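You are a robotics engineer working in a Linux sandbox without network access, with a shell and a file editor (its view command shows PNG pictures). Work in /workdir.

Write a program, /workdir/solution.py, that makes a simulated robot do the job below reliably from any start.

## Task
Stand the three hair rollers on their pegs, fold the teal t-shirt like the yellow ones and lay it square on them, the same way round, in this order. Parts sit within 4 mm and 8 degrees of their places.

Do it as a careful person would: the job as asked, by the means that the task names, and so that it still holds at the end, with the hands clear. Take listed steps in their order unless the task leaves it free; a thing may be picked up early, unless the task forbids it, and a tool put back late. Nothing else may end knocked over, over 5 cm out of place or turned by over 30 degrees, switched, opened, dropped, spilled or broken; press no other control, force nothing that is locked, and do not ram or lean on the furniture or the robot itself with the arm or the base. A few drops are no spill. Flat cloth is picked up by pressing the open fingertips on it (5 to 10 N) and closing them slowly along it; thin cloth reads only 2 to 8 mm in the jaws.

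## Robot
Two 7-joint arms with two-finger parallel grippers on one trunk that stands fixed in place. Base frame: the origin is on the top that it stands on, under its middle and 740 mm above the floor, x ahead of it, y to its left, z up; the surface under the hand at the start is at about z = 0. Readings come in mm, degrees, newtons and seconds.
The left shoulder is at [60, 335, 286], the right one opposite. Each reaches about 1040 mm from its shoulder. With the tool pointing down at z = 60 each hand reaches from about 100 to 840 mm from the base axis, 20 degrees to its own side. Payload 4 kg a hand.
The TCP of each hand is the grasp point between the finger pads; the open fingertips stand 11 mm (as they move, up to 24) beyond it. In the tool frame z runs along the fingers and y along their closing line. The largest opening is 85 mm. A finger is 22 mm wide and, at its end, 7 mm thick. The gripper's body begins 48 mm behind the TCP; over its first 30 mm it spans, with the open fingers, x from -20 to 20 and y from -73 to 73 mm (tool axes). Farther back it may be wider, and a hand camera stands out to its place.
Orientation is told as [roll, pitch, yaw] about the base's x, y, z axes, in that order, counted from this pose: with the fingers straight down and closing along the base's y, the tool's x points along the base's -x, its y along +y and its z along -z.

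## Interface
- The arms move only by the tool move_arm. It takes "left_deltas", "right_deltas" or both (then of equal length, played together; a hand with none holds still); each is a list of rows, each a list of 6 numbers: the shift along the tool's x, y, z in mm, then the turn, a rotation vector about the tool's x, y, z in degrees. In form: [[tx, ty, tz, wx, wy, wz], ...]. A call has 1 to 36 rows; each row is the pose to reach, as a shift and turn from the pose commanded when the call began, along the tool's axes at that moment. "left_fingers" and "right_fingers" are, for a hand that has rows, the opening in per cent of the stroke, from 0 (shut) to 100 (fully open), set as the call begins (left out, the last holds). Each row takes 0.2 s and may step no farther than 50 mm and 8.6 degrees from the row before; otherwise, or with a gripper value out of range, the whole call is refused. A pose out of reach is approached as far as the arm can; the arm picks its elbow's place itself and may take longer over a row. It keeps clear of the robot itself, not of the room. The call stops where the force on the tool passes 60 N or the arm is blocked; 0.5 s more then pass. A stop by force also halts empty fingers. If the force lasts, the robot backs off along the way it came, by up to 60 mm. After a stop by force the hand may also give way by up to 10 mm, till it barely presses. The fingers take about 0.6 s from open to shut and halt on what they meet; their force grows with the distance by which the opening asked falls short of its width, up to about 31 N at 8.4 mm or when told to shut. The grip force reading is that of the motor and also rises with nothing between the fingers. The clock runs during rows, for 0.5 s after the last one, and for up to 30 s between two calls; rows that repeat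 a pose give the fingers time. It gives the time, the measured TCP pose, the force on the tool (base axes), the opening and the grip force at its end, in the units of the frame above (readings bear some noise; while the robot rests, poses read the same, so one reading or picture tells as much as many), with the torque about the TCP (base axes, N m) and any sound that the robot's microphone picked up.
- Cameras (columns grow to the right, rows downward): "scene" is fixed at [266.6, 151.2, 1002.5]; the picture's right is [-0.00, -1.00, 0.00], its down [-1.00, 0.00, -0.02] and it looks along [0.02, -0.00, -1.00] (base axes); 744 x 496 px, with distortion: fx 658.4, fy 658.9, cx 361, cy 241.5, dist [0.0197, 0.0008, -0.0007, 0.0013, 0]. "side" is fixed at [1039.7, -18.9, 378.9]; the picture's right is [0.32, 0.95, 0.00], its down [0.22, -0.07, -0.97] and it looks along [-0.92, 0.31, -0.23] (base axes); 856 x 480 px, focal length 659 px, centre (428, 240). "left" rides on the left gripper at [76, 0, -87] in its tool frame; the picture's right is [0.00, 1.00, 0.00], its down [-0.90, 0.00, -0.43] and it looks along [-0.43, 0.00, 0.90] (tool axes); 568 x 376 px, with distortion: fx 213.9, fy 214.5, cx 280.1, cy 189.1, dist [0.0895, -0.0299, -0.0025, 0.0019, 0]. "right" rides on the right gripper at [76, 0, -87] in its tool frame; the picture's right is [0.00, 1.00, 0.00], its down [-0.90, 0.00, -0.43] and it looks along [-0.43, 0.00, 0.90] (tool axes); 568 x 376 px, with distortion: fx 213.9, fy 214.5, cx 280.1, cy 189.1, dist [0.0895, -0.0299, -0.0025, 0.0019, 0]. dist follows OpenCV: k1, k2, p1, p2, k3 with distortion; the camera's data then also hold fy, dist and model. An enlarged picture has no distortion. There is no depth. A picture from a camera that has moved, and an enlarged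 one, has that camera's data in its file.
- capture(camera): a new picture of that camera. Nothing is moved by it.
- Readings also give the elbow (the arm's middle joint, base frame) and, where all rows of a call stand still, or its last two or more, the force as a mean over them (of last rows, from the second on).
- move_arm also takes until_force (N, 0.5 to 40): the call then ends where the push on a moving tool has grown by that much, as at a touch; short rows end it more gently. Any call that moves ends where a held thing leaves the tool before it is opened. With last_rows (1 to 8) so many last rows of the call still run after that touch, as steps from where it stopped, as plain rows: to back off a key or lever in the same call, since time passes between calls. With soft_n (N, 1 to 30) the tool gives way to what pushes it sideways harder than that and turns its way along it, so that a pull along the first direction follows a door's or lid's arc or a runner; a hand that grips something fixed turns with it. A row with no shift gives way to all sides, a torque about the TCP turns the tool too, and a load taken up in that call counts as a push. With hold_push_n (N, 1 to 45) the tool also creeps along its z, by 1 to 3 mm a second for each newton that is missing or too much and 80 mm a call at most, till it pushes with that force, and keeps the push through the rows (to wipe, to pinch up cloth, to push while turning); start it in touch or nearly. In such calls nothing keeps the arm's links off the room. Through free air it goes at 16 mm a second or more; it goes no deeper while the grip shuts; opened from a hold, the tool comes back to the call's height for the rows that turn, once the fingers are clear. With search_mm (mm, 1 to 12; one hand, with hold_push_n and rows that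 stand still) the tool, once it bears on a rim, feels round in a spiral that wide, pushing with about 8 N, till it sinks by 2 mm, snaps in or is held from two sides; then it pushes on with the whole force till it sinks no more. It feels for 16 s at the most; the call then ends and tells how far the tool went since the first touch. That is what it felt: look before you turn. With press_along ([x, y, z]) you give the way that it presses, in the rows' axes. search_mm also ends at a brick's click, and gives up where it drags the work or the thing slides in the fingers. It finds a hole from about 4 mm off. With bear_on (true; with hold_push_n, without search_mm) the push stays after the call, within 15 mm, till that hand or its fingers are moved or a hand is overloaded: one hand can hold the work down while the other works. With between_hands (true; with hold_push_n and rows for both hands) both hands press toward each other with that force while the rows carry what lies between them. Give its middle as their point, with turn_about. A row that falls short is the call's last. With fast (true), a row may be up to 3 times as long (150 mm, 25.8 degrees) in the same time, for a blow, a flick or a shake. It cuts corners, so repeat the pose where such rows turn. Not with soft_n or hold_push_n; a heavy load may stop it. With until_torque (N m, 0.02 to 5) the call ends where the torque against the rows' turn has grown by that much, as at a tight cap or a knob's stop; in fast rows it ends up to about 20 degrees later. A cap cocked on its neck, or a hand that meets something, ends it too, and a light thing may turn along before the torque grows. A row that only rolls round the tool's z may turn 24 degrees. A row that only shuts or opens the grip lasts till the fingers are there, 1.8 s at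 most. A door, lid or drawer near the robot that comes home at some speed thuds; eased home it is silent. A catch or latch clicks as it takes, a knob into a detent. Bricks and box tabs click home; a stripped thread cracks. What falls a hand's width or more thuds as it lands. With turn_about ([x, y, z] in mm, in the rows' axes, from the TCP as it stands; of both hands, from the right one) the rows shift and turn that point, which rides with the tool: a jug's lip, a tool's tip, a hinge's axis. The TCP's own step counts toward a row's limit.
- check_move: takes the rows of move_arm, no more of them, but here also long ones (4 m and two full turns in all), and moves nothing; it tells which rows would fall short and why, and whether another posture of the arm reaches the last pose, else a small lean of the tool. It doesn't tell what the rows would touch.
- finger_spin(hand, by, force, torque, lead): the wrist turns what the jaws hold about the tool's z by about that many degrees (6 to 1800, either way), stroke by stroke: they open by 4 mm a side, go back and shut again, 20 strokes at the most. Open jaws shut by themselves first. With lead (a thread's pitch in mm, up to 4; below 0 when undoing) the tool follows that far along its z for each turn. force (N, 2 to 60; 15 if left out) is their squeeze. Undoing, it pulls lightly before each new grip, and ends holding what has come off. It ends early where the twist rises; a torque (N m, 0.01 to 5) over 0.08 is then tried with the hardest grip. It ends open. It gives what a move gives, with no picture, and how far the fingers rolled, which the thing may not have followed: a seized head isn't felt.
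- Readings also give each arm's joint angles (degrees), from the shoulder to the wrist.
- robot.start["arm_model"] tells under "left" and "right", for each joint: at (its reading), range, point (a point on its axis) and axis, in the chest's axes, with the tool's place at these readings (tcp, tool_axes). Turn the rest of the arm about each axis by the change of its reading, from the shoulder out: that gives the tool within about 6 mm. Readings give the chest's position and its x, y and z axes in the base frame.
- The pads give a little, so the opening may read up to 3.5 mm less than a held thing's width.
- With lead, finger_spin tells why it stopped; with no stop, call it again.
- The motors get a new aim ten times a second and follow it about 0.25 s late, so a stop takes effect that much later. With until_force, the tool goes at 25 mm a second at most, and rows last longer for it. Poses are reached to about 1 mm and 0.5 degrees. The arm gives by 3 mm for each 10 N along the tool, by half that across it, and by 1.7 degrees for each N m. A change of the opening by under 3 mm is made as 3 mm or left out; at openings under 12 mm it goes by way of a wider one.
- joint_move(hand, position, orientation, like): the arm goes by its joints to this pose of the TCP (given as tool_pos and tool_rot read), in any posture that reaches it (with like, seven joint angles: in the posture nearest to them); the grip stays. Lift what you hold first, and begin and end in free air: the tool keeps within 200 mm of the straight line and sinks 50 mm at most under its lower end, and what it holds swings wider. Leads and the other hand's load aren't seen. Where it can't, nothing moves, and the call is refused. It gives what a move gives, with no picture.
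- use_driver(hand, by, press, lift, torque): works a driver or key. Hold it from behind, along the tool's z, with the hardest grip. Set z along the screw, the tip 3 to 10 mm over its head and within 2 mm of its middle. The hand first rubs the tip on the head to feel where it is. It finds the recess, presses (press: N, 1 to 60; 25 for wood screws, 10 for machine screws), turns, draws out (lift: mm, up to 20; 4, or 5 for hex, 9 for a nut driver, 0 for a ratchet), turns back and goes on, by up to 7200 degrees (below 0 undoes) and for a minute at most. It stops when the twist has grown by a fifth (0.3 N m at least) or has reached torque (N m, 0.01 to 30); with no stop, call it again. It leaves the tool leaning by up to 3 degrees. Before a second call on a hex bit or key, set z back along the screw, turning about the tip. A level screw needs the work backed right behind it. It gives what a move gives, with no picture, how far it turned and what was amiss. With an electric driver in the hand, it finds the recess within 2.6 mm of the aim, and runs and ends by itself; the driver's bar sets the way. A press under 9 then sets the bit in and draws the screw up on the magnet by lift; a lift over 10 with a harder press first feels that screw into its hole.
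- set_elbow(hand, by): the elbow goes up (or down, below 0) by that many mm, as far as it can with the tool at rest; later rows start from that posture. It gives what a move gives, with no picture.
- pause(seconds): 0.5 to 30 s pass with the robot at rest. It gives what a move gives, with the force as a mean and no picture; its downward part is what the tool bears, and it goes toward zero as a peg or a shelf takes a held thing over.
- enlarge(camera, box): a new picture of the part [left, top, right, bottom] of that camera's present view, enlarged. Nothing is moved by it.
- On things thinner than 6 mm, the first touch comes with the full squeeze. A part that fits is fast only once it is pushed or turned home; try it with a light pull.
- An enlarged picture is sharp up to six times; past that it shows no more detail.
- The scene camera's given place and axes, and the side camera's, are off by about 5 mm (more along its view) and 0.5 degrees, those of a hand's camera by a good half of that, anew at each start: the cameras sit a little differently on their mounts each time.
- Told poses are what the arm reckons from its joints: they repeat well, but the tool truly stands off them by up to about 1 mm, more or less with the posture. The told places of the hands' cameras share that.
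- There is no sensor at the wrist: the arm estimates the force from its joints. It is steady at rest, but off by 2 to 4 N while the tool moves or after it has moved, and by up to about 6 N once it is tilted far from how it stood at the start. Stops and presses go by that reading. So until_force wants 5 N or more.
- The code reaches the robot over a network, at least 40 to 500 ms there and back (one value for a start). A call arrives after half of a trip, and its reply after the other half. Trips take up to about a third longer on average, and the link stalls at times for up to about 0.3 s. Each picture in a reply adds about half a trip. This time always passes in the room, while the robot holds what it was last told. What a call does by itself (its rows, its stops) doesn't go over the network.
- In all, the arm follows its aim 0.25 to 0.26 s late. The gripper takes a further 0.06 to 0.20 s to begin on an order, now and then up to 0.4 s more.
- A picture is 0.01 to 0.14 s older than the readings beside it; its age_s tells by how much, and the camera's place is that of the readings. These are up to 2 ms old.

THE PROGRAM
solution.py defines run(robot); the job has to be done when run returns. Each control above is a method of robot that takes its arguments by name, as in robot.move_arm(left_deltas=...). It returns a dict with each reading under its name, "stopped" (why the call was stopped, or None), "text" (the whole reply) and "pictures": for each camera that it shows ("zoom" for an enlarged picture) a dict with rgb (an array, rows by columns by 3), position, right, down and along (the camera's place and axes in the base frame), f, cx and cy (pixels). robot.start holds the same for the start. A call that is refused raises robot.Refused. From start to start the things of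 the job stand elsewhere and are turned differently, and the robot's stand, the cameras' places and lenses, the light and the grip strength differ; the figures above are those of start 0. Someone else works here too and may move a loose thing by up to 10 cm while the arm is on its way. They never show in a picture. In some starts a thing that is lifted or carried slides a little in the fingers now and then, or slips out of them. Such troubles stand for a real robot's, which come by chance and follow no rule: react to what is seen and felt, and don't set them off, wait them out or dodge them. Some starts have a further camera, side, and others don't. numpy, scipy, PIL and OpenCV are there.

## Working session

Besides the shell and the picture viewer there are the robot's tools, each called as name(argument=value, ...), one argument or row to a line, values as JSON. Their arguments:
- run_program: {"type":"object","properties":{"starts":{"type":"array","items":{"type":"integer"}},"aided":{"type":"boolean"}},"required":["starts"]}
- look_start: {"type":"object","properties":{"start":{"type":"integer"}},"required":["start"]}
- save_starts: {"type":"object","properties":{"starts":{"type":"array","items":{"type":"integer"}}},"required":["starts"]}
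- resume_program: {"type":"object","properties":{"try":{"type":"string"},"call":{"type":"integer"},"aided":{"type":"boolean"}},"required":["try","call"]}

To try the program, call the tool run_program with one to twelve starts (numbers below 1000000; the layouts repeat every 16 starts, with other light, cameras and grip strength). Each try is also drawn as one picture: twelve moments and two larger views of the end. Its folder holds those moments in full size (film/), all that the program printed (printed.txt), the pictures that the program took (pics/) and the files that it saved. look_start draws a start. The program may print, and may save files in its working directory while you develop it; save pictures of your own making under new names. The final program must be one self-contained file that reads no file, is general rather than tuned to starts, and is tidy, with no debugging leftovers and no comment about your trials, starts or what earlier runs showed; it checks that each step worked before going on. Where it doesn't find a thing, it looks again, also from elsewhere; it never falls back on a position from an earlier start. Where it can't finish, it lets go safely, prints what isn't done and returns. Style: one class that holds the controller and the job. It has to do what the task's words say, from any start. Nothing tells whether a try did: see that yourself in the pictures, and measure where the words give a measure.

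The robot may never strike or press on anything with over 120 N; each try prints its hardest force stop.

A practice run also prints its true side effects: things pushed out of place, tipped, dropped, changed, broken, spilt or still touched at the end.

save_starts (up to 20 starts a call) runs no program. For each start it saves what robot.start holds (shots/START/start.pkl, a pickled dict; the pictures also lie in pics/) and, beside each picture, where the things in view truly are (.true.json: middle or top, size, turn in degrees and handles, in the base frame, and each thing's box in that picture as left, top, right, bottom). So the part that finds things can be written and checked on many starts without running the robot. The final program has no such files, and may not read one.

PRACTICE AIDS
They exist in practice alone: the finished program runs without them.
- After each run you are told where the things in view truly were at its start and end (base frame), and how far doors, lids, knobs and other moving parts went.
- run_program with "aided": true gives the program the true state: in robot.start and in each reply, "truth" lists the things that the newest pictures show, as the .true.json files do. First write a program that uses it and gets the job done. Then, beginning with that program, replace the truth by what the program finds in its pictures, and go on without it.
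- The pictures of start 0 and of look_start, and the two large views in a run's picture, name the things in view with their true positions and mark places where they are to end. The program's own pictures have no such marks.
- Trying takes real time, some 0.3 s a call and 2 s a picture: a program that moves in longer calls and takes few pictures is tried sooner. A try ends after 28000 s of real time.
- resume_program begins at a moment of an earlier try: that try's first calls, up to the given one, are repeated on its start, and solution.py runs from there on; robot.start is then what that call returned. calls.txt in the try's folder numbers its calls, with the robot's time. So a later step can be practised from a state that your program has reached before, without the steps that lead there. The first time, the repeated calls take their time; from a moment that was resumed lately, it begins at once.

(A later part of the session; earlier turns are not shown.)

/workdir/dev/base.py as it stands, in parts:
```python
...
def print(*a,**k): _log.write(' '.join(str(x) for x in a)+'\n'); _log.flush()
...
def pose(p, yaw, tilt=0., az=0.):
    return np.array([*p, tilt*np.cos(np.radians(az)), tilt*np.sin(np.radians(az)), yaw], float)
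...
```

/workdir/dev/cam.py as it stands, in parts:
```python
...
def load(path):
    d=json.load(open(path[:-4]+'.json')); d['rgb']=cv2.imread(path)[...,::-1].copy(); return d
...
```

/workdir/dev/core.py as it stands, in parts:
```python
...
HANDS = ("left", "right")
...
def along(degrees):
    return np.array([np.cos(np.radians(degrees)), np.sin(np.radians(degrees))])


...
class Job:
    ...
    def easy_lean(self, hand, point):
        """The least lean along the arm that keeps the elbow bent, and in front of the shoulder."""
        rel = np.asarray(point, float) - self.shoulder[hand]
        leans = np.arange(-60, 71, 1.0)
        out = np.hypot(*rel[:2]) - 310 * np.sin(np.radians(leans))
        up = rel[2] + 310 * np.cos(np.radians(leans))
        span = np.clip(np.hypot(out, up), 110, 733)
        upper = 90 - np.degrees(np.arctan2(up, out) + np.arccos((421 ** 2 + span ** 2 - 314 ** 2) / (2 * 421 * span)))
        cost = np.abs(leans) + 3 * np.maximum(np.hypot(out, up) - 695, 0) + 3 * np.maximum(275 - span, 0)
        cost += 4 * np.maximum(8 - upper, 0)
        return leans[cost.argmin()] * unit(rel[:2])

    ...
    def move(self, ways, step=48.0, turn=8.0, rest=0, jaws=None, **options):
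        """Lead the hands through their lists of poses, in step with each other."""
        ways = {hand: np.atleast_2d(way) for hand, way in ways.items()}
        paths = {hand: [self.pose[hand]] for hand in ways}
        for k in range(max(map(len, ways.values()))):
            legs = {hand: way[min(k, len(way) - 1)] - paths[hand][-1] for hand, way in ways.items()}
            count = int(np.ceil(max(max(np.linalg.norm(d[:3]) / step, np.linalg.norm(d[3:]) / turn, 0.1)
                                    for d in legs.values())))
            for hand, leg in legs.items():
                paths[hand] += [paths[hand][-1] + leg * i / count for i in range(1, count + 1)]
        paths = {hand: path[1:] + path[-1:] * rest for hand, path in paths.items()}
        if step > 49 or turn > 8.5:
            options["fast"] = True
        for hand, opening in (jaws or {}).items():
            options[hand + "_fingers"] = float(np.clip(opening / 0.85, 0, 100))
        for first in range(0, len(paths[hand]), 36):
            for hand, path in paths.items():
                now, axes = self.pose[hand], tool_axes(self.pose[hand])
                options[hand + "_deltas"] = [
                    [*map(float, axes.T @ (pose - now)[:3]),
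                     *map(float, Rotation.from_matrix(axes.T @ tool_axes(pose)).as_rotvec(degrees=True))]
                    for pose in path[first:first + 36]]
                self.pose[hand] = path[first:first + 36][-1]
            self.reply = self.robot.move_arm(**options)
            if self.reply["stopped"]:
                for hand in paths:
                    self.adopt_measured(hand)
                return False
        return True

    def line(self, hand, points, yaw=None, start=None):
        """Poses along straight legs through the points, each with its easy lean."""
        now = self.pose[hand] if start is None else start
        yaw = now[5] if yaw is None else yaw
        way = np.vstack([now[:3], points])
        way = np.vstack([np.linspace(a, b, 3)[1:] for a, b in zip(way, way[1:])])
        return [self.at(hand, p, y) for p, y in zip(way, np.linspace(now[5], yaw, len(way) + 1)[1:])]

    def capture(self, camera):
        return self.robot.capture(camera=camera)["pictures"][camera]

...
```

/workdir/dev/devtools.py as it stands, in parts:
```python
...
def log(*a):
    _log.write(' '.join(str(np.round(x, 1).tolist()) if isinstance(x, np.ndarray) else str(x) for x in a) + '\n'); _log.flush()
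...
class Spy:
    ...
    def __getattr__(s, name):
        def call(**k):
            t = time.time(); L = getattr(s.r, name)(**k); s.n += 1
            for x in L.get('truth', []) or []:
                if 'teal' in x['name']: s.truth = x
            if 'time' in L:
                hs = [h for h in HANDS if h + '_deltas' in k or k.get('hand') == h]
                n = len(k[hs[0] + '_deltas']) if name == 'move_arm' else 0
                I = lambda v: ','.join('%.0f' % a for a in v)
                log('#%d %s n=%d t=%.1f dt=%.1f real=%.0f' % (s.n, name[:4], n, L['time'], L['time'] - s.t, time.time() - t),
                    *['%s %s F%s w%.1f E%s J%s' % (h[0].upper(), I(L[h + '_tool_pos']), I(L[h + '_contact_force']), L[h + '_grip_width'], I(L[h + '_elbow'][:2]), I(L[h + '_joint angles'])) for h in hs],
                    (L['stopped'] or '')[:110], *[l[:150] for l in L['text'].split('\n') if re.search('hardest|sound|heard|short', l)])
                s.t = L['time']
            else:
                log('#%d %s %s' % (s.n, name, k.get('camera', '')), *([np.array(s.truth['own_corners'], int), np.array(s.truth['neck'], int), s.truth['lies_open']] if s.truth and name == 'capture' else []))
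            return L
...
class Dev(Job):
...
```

```bash
cd /workdir; python3 dev/sheet.py 006 2,3,4,5,6 - 0.68 5; cat runs/006_start0/log.txt | grep -v view | sed 's/ E[-0-9,]* J[-0-9,]*//g' | cut -c1-170 | sed -n '4,40p'; grep span runs/006*/log.txt
```

```text
#4 move n=5 t=6.2 dt=3.0 real=3 L 324,178,45 F2,-0,-1 w36.7 
#5 move n=2 t=8.0 dt=1.8 real=8 L 324,178,26 F1,-1,9 w36.5 
#6 move n=6 t=10.7 dt=2.7 real=19 L 325,177,27 F1,-2,8 w5.1 
#7 move n=17 t=15.3 dt=4.6 real=47 L 329,60,556 F2,0,-4 w3.2 R 360,-277,375 F1,-0,0 w85.3  left hand out of reach, approached as far as the arm can: row 16 (row 16: joint
#8 capture right [[342, 44, 45], [281, 46, 222], [346, 42, 521], [327, 117, 67]] [259, 39, 302] 0.1
#9 move n=6 t=17.7 dt=2.4 real=13 L 329,62,556 F1,-1,-0 w3.2 
#10 capture right [[323, 44, 40], [283, 63, 215], [347, 44, 519], [336, 111, 60]] [256, 40, 299] 0.09
#11 move n=14 t=18.9 dt=1.2 real=6 L 330,63,542 F2,-1,0 w3.2 R 360,-277,375 F0,0,-0 w85.3  left hand out of reach, approached as far as the arm can: row 1 (row 1: joint 6
#12 capture right [[316, 51, 26], [280, 69, 202], [346, 47, 505], [333, 120, 47]] [254, 46, 286] 0.09
#13 move n=5 t=21.2 dt=2.3 real=11 R 124,-129,108 F-0,0,2 w36.5 
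#14 move n=2 t=22.2 dt=1.0 real=6 R 120,-130,88 F-0,0,2 w36.5 
#15 move n=6 t=24.5 dt=2.3 real=11 R 120,-130,91 F0,-0,2 w0.0 
#16 move n=3 t=25.9 dt=1.4 real=11 L 329,64,544 F2,-2,-0 w70.7 
#17 move n=13 t=29.4 dt=3.5 real=10 L 325,66,576 F2,1,-0 w70.7 R 145,-125,200 F-0,1,2 w0.0  left hand out of reach, approached as far as the arm can: row 3 (row 3: joint 
#18 capture left [[311, 47, 1], [268, 76, 2], [309, -22, 1], [330, 115, 1]] [252, 74, 9] 0.15
#19 move n=6 t=32.5 dt=3.1 real=2 R 145,-126,200 F-1,0,2 w0.0 
#20 capture left [[311, 47, 1], [268, 76, 2], [309, -22, 1], [330, 115, 1]] [252, 74, 9] 0.15
#21 move n=14 t=35.2 dt=2.7 real=2 L 406,127,554 F1,-1,0 w70.7 R -106,-36,223 F0,-1,1 w0.0  right hand out of reach, approached as far as the arm can: row 8 (row 8: the a
#22 capture left [[311, 47, 1], [268, 76, 2], [309, -22, 1], [330, 115, 1]] [252, 74, 9] 0.15
#23 move n=7 t=38.5 dt=3.3 real=3 L 641,70,296 F1,-1,-1 w35.6 
#24 move n=2 t=39.6 dt=1.1 real=1 L 644,68,274 F1,0,2 w35.6 
#25 move n=6 t=41.9 dt=2.3 real=2 L 644,68,278 F1,0,-0 w0.0 
#26 move n=10 t=45.1 dt=3.2 real=3 L 627,83,434 F1,-0,-0 w0.0 R -56,-57,266 F1,-0,2 w0.0  left hand out of reach, approached as far as the arm can: row 4 (row 4: joint 6 
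#27 move n=2 t=46.6 dt=1.5 real=1 L 607,77,433 F3,-0,-2 w0.0 R -60,-64,268 F-1,-0,0 w0.0  right hand out of reach, approached as far as the arm can: row 1 (row 1: joint 4
span 580.0
#28 move n=14 t=47.8 dt=1.2 real=1 L 629,58,381 F2,-0,-1 w0.0 R -80,-44,266 F1,-0,2 w0.0  right hand out of reach, approached as far as the arm can: row 2 (row 2: the arm
#29 move n=3 t=49.1 dt=1.3 real=1 L 629,58,383 F1,-1,-2 w70.5 
#30 move n=6 t=50.8 dt=1.7 real=1 L 610,77,491 F2,0,-0 w70.5  left hand out of reach, approached as far as the arm can: row 2 (row 2: joint 4, 6 at its end (1 is at the s
#31 capture left [[311, 47, 1], [268, 76, 2], [309, -22, 1], [330, 115, 1]] [252, 74, 9] 0.15
#32 move n=5 t=53.6 dt=2.8 real=2 L 614,67,482 F1,1,-1 w36.5  left hand out of reach, approached as far as the arm can: row 1 (row 1: joint 4, 6 at its end (1 is at the s
#33 move n=2 t=54.6 dt=1.0 real=1 L 618,64,460 F1,-1,1 w36.5 
#34 move n=6 t=56.9 dt=2.3 real=1 L 617,64,464 F2,0,-0 w0.0 
#35 move n=10 t=58.5 dt=1.6 real=1 L 612,68,487 F3,1,-2 w0.0 R -60,-53,287 F-0,-1,2 w0.0  left hand out of reach, approached as far as the arm can: row 1 (row 1: joint 4,
#36 move n=8 t=60.1 dt=1.6 real=2 L 614,70,487 F-0,0,-1 w0.0 R -68,-37,316 F1,0,0 w0.0  left hand out of reach, approached as far as the arm can: row 1 (row 1: joint 4, 6
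#37 capture side [[311, 47, 1], [268, 76, 2], [309, -22, 1], [330, 115, 1]] [252, 74, 9] 0.15
#38 capture scene [[311, 47, 1], [268, 76, 2], [309, -22, 1], [330, 115, 1]] [252, 74, 9] 0.15
#39 move n=18 t=61.5 dt=1.4 real=2 L 605,68,466 F1,-2,-1 w0.0 R -69,-35,315 F1,0,1 w0.0  right hand out of reach, approached as far as the arm can: row 1 (row 1: the arm 
runs/006_start0/log.txt:span 580.0
runs/006_start1/log.txt:span 580.0
runs/006_start13/log.txt:span 580.0
runs/006_start3/log.txt:span 580.0
runs/006_start5/log.txt:span 580.0
runs/006_start7/log.txt:span 580.0
```

View /tmp/a.png

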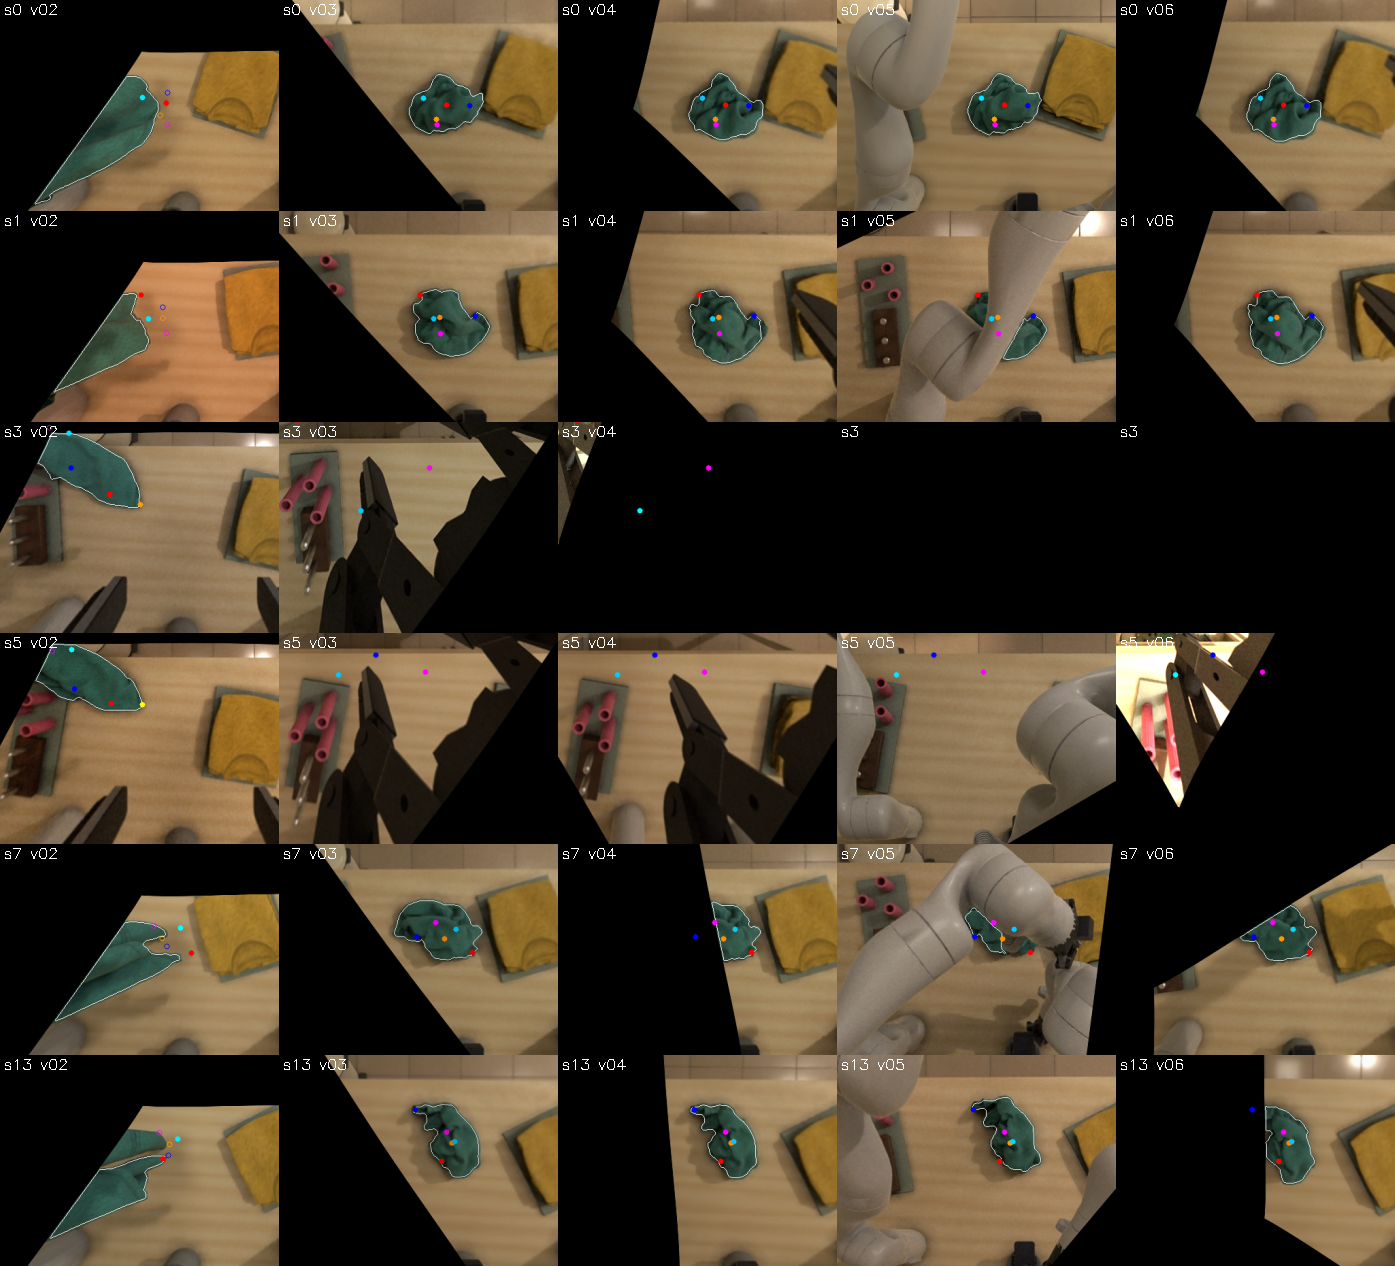

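```bash
cd /workdir && python3 - <<'E'
s=open('dev/core.py').read()
s=s.replace('''        cost += 4 * np.maximum(8 - upper, 0)
''','''        fore = np.degrees(np.arctan2(out - 421 * np.sin(np.radians(upper)), up - 421 * np.cos(np.radians(upper))))
        cost += 2 * np.maximum(6 - upper, 0) + 6 * np.maximum(180 - leans - fore - 100, 0)
''')
s=s.replace('''            if self.reply["stopped"]:
''','''            if self.reply["stopped"] or "out of reach" in self.reply["text"]:
''')
open('dev/core.py','w').write(s)
s=open('dev/devtools.py').read()
s=s.replace("l[:150] for l","l[:400] for l").replace("'hardest|sound|heard|short'","'hardest|sound|heard|short|reach'")
open('dev/devtools.py','w').write(s)
E
cat > /tmp/k.py <<'E'
import sys,pickle; sys.path.insert(0,'dev')
from core import *
class Rb: start=pickle.load(open('shots/0/start.pkl','rb'))
j=Job(Rb)
for z in (25,100,200,300,400,450,500,550,600,650):
    print(z,[int(j.easy_lean('left',[60+r,330,z])[0]) for r in range(100,901,50)])
E
python3 /tmp/k.py
cp /tmp/x.py dev/x_unfold.py
cat > /tmp/x.py <<'E'
L, R = HANDS
F = dict(step=110, turn=22); M = dict(step=80, turn=16)
def run(robot):
    j = Dev(Spy(robot))
    j.move({L: j.line(L, [[430, 200, 450]], -180), R: j.line(R, [[370, -250, 400]], -180)}, **F)
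    j.move({L: j.line(L, [[330, 40, 610]], -220)}, **M)
    j.move({L: j.line(L, [[530, 340, 230]], -220)}, **M)
    j.move({L: j.line(L, [[450, 480, 380]], -180), R: j.line(R, [[390, 230, 610]], -130)}, **M)
    j.move({L: j.line(L, [[350, 430, 450]], -230), R: j.line(R, [[350, -150, 450]], -130)}, **M)
    ev, eu, o = along(15), along(105), np.array([90., 115.])
    P = lambda u, v, z: [*(o + u * eu + v * ev), z]
    j.move({L: j.line(L, [[420, 260, 480]], -200), R: j.line(R, [[350, -100, 430]], -130)}, **M)
    j.move({L: j.line(L, [P(-200, 390, 540)], -150), R: j.line(R, [P(-180, 13, 440)], -130)}, step=60, turn=12, rest=2)
    j.move({L: j.line(L, [P(-180, 390, 450)]), R: j.line(R, [P(-170, 13, 350)])}, step=35)
    j.move({L: j.line(L, [P(-30, 390, 350)]), R: j.line(R, [P(-30, 13, 220)])}, step=35)
    j.move({L: j.line(L, [P(135, 390, 200)]), R: j.line(R, [P(115, 13, 65)])}, step=35)
    j.capture('side'); j.capture('scene')
    j.move({R: j.line(R, [P(58, 13, 30)])}, step=25)
    j.move({R: j.line(R, [P(-160, 13, 60)])}, step=25)
    j.move({R: j.line(R, [P(-160, 13, 30)])}, step=25)
    j.move({R: j.line(R, [[200, 0, 200], [250, -200, 300]])}, step=25)
    j.move({L: j.line(L, [[260, 260, 200], [170, 220, 60]])}, step=35)
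    j.move({L: j.line(L, [[260, 260, 200], [350, 400, 200]])}, step=35)
    log(j.reply['text'])
    j.move({L: [j.pose[L] + [0, 0, 600, 0, 0, 0]]})
    log(j.reply['text'])
E
cat dev/core.py dev/devtools.py /tmp/x.py > solution.py
```

```text
25 [-48, -23, -13, -3, 0, 0, 0, 0, 0, 0, 0, 0, 1, 10, 19, 29, 41]
100 [-31, -19, -8, 0, 0, 0, 0, 0, 0, 0, 0, 0, 2, 12, 21, 30, 41]
200 [-28, -22, -14, -6, 0, 0, 0, 0, 0, 0, 0, 0, 7, 16, 25, 34, 44]
300 [-41, -33, -24, -16, -7, 0, 0, 0, 0, 0, 0, 6, 14, 23, 31, 40, 50]
400 [0, -4, -8, -9, -8, 0, 0, 0, 0, 2, 8, 16, 24, 32, 40, 48, 58]
450 [15, 7, 2, 0, 0, 0, 1, 3, 5, 8, 15, 22, 30, 37, 45, 53, 62]
500 [26, 18, 13, 10, 8, 8, 8, 10, 12, 15, 22, 29, 36, 43, 50, 58, 68]
550 [34, 27, 22, 19, 17, 16, 16, 17, 19, 23, 29, 36, 42, 49, 56, 64, 69]
600 [41, 35, 30, 27, 25, 24, 23, 24, 26, 31, 37, 43, 49, 55, 62, 69, 69]
650 [48, 42, 38, 35, 32, 31, 31, 31, 35, 40, 45, 50, 56, 62, 69, 69, 69]
```

run_program(
  starts=[1],
)

```text
start 1: the program ran to its end; ended at 44 s after 19 calls; force stops 0; side effects: none; picture: runs/007_start1/film.png
truly, at the start (base frame, mm): roller stand middle [256.0, 392.0, 39.0], turned 95.0 degrees; hair roller middle [383.0, 367.0, 39.0], turned 95.0 degrees; hair roller middle [410.0, 441.0, 39.0], turned 95.0 degrees; hair roller middle [458.0, 387.0, 39.0], turned 95.0 degrees; teal t-shirt middle [318.0, 93.0, 36.0], its own corners (two of the hem, then the upper outer ends) [[391.0, 89.0, 3.0], [306.0, 72.0, 20.0], [303.0, 194.0, 1.0], [372.0, 16.0, 1.0]], the middle of its top edge [225.0, 141.0, 3.0], 16% lying open; roller board middle [328.0, 398.0, 4.0], turned 95.0 degrees; folded yellow t-shirt middle [334.0, -246.0, 39.0], turned 99.0 degrees; folded yellow t-shirt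 middle [322.0, -259.0, 18.0], turned 97.0 degrees
truly, at the end (base frame, mm): roller stand middle [256.0, 392.0, 39.0], turned 95.0 degrees; hair roller middle [383.0, 367.0, 39.0], turned 95.0 degrees; hair roller middle [410.0, 441.0, 39.0], turned 95.0 degrees; hair roller middle [458.0, 387.0, 39.0], turned 95.0 degrees; teal t-shirt middle [318.0, 93.0, 36.0], its own corners (two of the hem, then the upper outer ends) [[391.0, 89.0, 3.0], [306.0, 72.0, 20.0], [303.0, 194.0, 1.0], [372.0, 16.0, 1.0]], the middle of its top edge [225.0, 141.0, 3.0], 16% lying open; folded yellow t-shirt middle [334.0, -246.0, 39.0], turned 99.0 degrees; folded yellow t-shirt middle [322.0, -259.0, 18.0], turned 97.0 degrees; linen board middle [329.0, -250.0, 4.0], turned 98.0 degrees
```

```bash
cd /workdir && grep -v -E "^(left|right|chest|time)[_: ]" runs/007_start1/log.txt | cut -c1-520; tail -25 runs/007_start1/log.txt | grep reach | cut -c1-700
```

```text
#1 move n=10 t=3.2 dt=3.2 real=2 L 430,199,450 F1,2,0 w85.3 E138,317 J14,11,-8,68,2,100,-21 R 370,-250,400 F0,0,1 w85.3 E98,-300 J47,6,38,84,-3,98,-10 
#2 move n=4 t=5.5 dt=2.3 real=1 L 330,41,610 F-1,1,1 w85.3 E68,332 J27,1,-21,54,1,99,-7 
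#3 move n=8 t=8.6 dt=3.1 real=2 L 530,339,231 F-1,2,0 w85.3 E241,347 J-4,26,-4,88,2,67,40 
#4 move n=8 t=11.8 dt=3.2 real=2 L 450,480,380 F-0,2,-1 w85.3 E159,363 J-15,14,8,77,-2,89,23 R 390,230,610 F-0,0,-3 w85.3 E125,-186 J68,22,18,40,-12,74,-5 
#5 move n=6 t=13.9 dt=2.1 real=2 L 350,429,450 F-0,2,0 w85.3 E54,334 J-16,-1,3,81,-0,100,69 R 349,-150,450 F1,0,1 w85.3 E83,-312 J50,4,20,77,-2,100,20 
#6 move n=4 t=16.5 dt=2.6 real=2 L 420,261,480 F-0,2,0 w85.3 E91,331 J8,4,-3,71,-0,99,9 R 350,-100,430 F-0,-1,-1 w85.3 E97,-283 J57,8,23,76,-3,97,16 
#7 move n=8 t=18.8 dt=2.3 real=1 L 518,24,541 F1,1,-1 w85.3 E187,229 J40,22,15,39,-8,98,-60 R 149,-55,440 F-0,-1,-0 w85.3 E63,-342 J76,-2,4,84,0,100,-22 
#8 move n=4 t=21.1 dt=2.3 real=2 L 513,42,451 F1,3,2 w85.3 E210,216 J39,26,14,47,-7,98,-58 R 147,-46,350 F1,0,-1 w85.3 E75,-292 J76,6,3,94,-0,91,-22 
#9 move n=6 t=23.0 dt=1.9 real=1 L 474,187,351 F0,2,1 w85.3 E172,273 J30,17,15,78,-5,85,-44 R 110,90,220 F1,0,-1 w85.3 E81,-184 J84,20,1,98,-1,62,-33 
#10 move n=8 t=25.1 dt=2.1 real=2 L 437,327,219 F2,2,1 w85.3 E169,295 J20,15,26,107,-8,59,-21 R 80,200,97 F-0,0,-1 w85.3 E75,-49 J88,42,1,86,-1,52,-37  right hand out of reach, approached as far as the arm can: row 7 (row 7: the arm would meet the other arm; short by 18.0 mm and 0.0 degrees)
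#11 capture side
#12 capture scene
#13 move n=4 t=27.3 dt=2.2 real=1 R 88,174,30 F0,-0,0 w85.3 E82,-30 J87,46,0,94,-0,40,-36 
#14 move n=10 t=30.0 dt=2.7 real=2 R 144,-36,60 F-0,0,1 w85.3 E123,-151 J72,27,-2,132,2,21,-26 
#15 move n=2 t=31.1 dt=1.1 real=1 R 144,-37,30 F1,0,1 w85.3 E132,-119 J73,32,-1,133,2,15,-26 
#16 move n=18 t=35.4 dt=4.3 real=3 R 250,-200,301 F0,2,0 w85.3 E94,-306 J43,6,10,106,-1,89,17 
#17 move n=12 t=38.6 dt=3.2 real=2 L 170,220,59 F0,2,1 w85.3 E190,170 J52,29,10,139,-6,35,-67 
#18 move n=12 t=41.7 dt=3.1 real=2 L 350,400,201 F1,1,1 w85.3 E114,324 J13,7,30,122,-4,52,-11 
#19 move n=13 t=44.2 dt=2.5 real=2 L 350,398,543 F0,2,0 w85.3 E79,332 J13,2,29,60,-1,118,-15  left hand out of reach, approached as far as the arm can: row 8 (row 8: joint 6 at its end (1 is at the shoulder); short by 27.0 mm and 0.0 degrees)
#19 move n=13 t=44.2 dt=2.5 real=2 L 350,398,543 F0,2,0 w85.3 E79,332 J13,2,29,60,-1,118,-15  left hand out of reach, approached as far as the arm can: row 8 (row 8: joint 6 at its end (1 is at the shoulder); short by 27.0 mm and 0.0 degrees)
left hand out of reach, approached as far as the arm can: row 8 (row 8: joint 6 at its end (1 is at the shoulder); short by 27.0 mm and 0.0 degrees)
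```

```bash
cd /workdir; ls; ls dev runs; cat dev/core.py
```

```text
dev
pics
runs
shots
solution.py
start0
dev:
base.py
cam.py
core.py
devtools.py
sheet.py
x_unfold.py

runs:
002_start0
003_start0
003_start1
003_start3
004_start0
004_start1
004_start2
004_start3
004_start7
005_start0
005_start1
005_start2
005_start3
005_start4
005_start5
005_start7
005_start9
006_start0
006_start1
006_start13
006_start3
006_start5
006_start7
007_start1
import cv2
import numpy as np
from scipy import ndimage, optimize
from scipy.spatial.transform import Rotation

HANDS = ("left", "right")
OTHER = {"left": "right", "right": "left"}
DOWN = np.diag([-1.0, 1.0, -1.0])
CELL = 2.0
MAP_X, MAP_Y = np.arange(-100, 820, CELL), np.arange(-520, 800, CELL)
GRID = np.stack(np.meshgrid(MAP_X, MAP_Y, indexing="ij"), -1)


def unit(v):
    return np.asarray(v, float) / max(np.linalg.norm(v), 1e-9)


def heading(v):
    return float(np.degrees(np.arctan2(v[1], v[0])))


def along(degrees):
    return np.array([np.cos(np.radians(degrees)), np.sin(np.radians(degrees))])


def dist(a, b):
    return float(np.linalg.norm(np.subtract(a, b)))


def tool_axes(pose):
    """A pose is [x, y, z, lean towards x, lean towards y, yaw], in mm and degrees."""
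    lean = Rotation.from_rotvec([pose[4], -pose[3], 0], degrees=True)
    return (lean * Rotation.from_euler("z", pose[5], degrees=True)).as_matrix() @ DOWN


def project(picture, points):
    """Pixels of points of the base frame; far outside the picture where they are out of view."""
    rel = np.asarray(points, float) - picture["position"]
    depth = rel @ picture["along"]
    x, y = (rel @ picture[k] / np.maximum(depth, 1.0) for k in ("right", "down"))
    r2 = x * x + y * y
    if "dist" in picture:
        k1, k2, p1, p2, k3 = picture["dist"]
        gain = 1 + r2 * (k1 + r2 * (k2 + r2 * k3))
        x, y = (x * gain + 2 * p1 * x * y + p2 * (r2 + 2 * x * x),
                y * gain + 2 * p2 * x * y + p1 * (r2 + 2 * y * y))
    pixels = np.stack([picture["f"] * x + picture["cx"], picture.get("fy", picture["f"]) * y + picture["cy"]], -1)
    pixels[(depth < 1) | (r2 > 2.3)] = -1e4
    return pixels


def top_view(picture, z=0.0, grid=GRID, hand=True):
    """The picture as seen from straight above on the level z, and where it shows that level."""
    points = np.dstack([grid, np.broadcast_to(z, grid.shape[:2])])
    pixels = project(picture, points).astype(np.float32)
    rows, columns = picture["rgb"].shape[:2]
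    seen = (pixels.min(-1) > 1) & (pixels[..., 0] < columns - 2) & (pixels[..., 1] < rows - 2)
    if hand:
        rel = points - picture["position"]
        depth = np.maximum(rel @ picture["along"], 1.0)
        seen &= rel @ picture["down"] / depth < 0.07 + 0.5 * np.clip(np.abs(rel @ picture["right"] / depth) - 0.55, 0, 1)
    return cv2.remap(picture["rgb"], pixels[..., 0], pixels[..., 1], cv2.INTER_LINEAR), seen


def chroma(rgb, blur=1.0):
    """log(red / green) and log(blue / green)."""
    logs = np.log(cv2.GaussianBlur(rgb.astype(np.float32), (0, 0), blur) + 2)
    return logs[..., [0, 2]] - logs[..., [1]]


def largest(mask):
    labels, count = ndimage.label(mask)
    return labels == 1 + np.bincount(labels.ravel())[1:].argmax() if count else mask


def cell(point):
    i = np.rint((np.asarray(point)[..., 0] - MAP_X[0]) / CELL).astype(int)
    j = np.rint((np.asarray(point)[..., 1] - MAP_Y[0]) / CELL).astype(int)
    return np.clip(i, 0, len(MAP_X) - 1), np.clip(j, 0, len(MAP_Y) - 1)


class Job:
    def __init__(self, robot):
        self.robot = robot
        self.reply = robot.start
        chest = np.array(robot.start["chest position"])
        self.shoulder, self.pose, self.wood = {}, {}, {}
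        for hand in HANDS:
            points = np.array(robot.start["arm_model"][hand]["point"])
            self.shoulder[hand] = chest + [points[0][0], points[0][1], points[1][2]]
            self.pose[hand] = np.zeros(6)
            self.adopt_measured(hand)

    def adopt_measured(self, hand):
        turn = Rotation.from_euler("xyz", self.reply[hand + "_tool_rot"], degrees=True).as_matrix()
        lean = -unit(turn[:2, 2]) * np.degrees(np.arccos(np.clip(turn[2, 2], -1, 1)))
        upright = Rotation.from_rotvec([lean[1], -lean[0], 0], degrees=True).as_matrix().T @ turn
        yaw = heading(upright[:, 0])
        yaw += 360 * round((self.pose[hand][5] - yaw) / 360)
        self.pose[hand] = np.r_[self.reply[hand + "_tool_pos"], lean, yaw]

    def easy_lean(self, hand, point):
        """The least lean along the arm that keeps the elbow bent, and in front of the shoulder."""
        rel = np.asarray(point, float) - self.shoulder[hand]
        leans = np.arange(-60, 71, 1.0)
        out = np.hypot(*rel[:2]) - 310 * np.sin(np.radians(leans))
        up = rel[2] + 310 * np.cos(np.radians(leans))
        span = np.clip(np.hypot(out, up), 110, 733)
        upper = 90 - np.degrees(np.arctan2(up, out) + np.arccos((421 ** 2 + span ** 2 - 314 ** 2) / (2 * 421 * span)))
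        cost = np.abs(leans) + 3 * np.maximum(np.hypot(out, up) - 695, 0) + 3 * np.maximum(275 - span, 0)
        fore = np.degrees(np.arctan2(out - 421 * np.sin(np.radians(upper)), up - 421 * np.cos(np.radians(upper))))
        cost += 2 * np.maximum(6 - upper, 0) + 6 * np.maximum(180 - leans - fore - 100, 0)
        return leans[cost.argmin()] * unit(rel[:2])

    def at(self, hand, point, yaw=None):
        return np.r_[point, self.easy_lean(hand, point), self.pose[hand][5] if yaw is None else yaw]

    def near_yaw(self, hand, yaw, period=180, want=None):
        """Of the yaws that are the same to the jaws, one that the wrist reaches."""
        want = self.pose[hand][5] if want is None else want
        low, high = (-290, -10) if hand == "left" else (-250, 10)
        options = yaw + period * np.arange(-4, 5)
        return float(min(options, key=lambda y: abs(y - want) + 5 * max(low - y, y - high, 0)))

    def move(self, ways, step=48.0, turn=8.0, rest=0, jaws=None, **options):
        """Lead the hands through their lists of poses, in step with each other."""
        ways = {hand: np.atleast_2d(way) for hand, way in ways.items()}
        paths = {hand: [self.pose[hand]] for hand in ways}
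        for k in range(max(map(len, ways.values()))):
            legs = {hand: way[min(k, len(way) - 1)] - paths[hand][-1] for hand, way in ways.items()}
            count = int(np.ceil(max(max(np.linalg.norm(d[:3]) / step, np.linalg.norm(d[3:]) / turn, 0.1)
                                    for d in legs.values())))
            for hand, leg in legs.items():
                paths[hand] += [paths[hand][-1] + leg * i / count for i in range(1, count + 1)]
        paths = {hand: path[1:] + path[-1:] * rest for hand, path in paths.items()}
        if step > 49 or turn > 8.5:
            options["fast"] = True
        for hand, opening in (jaws or {}).items():
            options[hand + "_fingers"] = float(np.clip(opening / 0.85, 0, 100))
        for first in range(0, len(paths[hand]), 36):
            for hand, path in paths.items():
                now, axes = self.pose[hand], tool_axes(self.pose[hand])
                options[hand + "_deltas"] = [
                    [*map(float, axes.T @ (pose - now)[:3]),
                     *map(float, Rotation.from_matrix(axes.T @ tool_axes(pose)).as_rotvec(degrees=True))]
                    for pose in path[first:first + 36]]
                self.pose[hand] = path[first:first + 36][-1]
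            self.reply = self.robot.move_arm(**options)
            if self.reply["stopped"] or "out of reach" in self.reply["text"]:
                for hand in paths:
                    self.adopt_measured(hand)
                return False
        return True

    def line(self, hand, points, yaw=None, start=None):
        """Poses along straight legs through the points, each with its easy lean."""
        now = self.pose[hand] if start is None else start
        yaw = now[5] if yaw is None else yaw
        way = np.vstack([now[:3], points])
        way = np.vstack([np.linspace(a, b, 3)[1:] for a, b in zip(way, way[1:])])
        return [self.at(hand, p, y) for p, y in zip(way, np.linspace(now[5], yaw, len(way) + 1)[1:])]

    def capture(self, camera):
        return self.robot.capture(camera=camera)["pictures"][camera]

    def colours(self, camera, picture, z=0.0):
        rgb, seen = top_view(picture, z, hand=camera in HANDS)
        tint = chroma(rgb)
        if camera not in self.wood:
            near = tint[seen & (GRID[..., 0] > 100) & (GRID[..., 0] < 520) & (np.abs(GRID[..., 1] - 100) < 500)]
            counts, red, blue = np.histogram2d(*near.T, bins=60, range=[[-0.2, 0.8], [-1.0, 0.0]])
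            i, j = np.unravel_index(ndimage.gaussian_filter(counts, 1.5).argmax(), counts.shape)
            self.wood[camera] = np.array([red[i:i + 2].mean(), blue[j:j + 2].mean()])
        return rgb, tint - self.wood[camera], seen

    def see_shirt(self, camera):
        picture = self.capture(camera)
        rgb, tint, seen = self.colours(camera, picture, 4.0)
        mask = ndimage.binary_opening((tint[..., 0] < -0.42) & seen, iterations=1)
        mask = ndimage.binary_fill_holes(largest(ndimage.binary_closing(mask, iterations=2)))
        self.show(rgb, mask)
        return mask

    def show(self, *a, **k):
        pass

    def pinch(self, grips, opening=36.0):
        """grips: hand -> (x, y, yaw)"""
        self.move({h: [*self.line(h, [[*g[:2], 130]], g[2]), self.at(h, [*g[:2], 45], g[2])] for h, g in grips.items()},
                  step=110, turn=22, jaws={h: opening for h in grips})
        self.move({h: self.at(h, [*g[:2], 23], g[2]) for h, g in grips.items()}, step=12)
        self.move({h: [self.pose[h] + [0, 0, 0.6 * k, 0, 0, 0] for k in range(1, 7)] for h in grips}, jaws={h: 0 for h in grips})

    def tip(self, mask, direction, inset=18.0):
        points = GRID[mask]
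        reach = points @ direction
        end = points[reach > reach.max() - 4].mean(0)
        inward = unit(points[np.linalg.norm(points - end, axis=1) < 50].mean(0) - end)
        return end + inset * inward, heading(inward)
```

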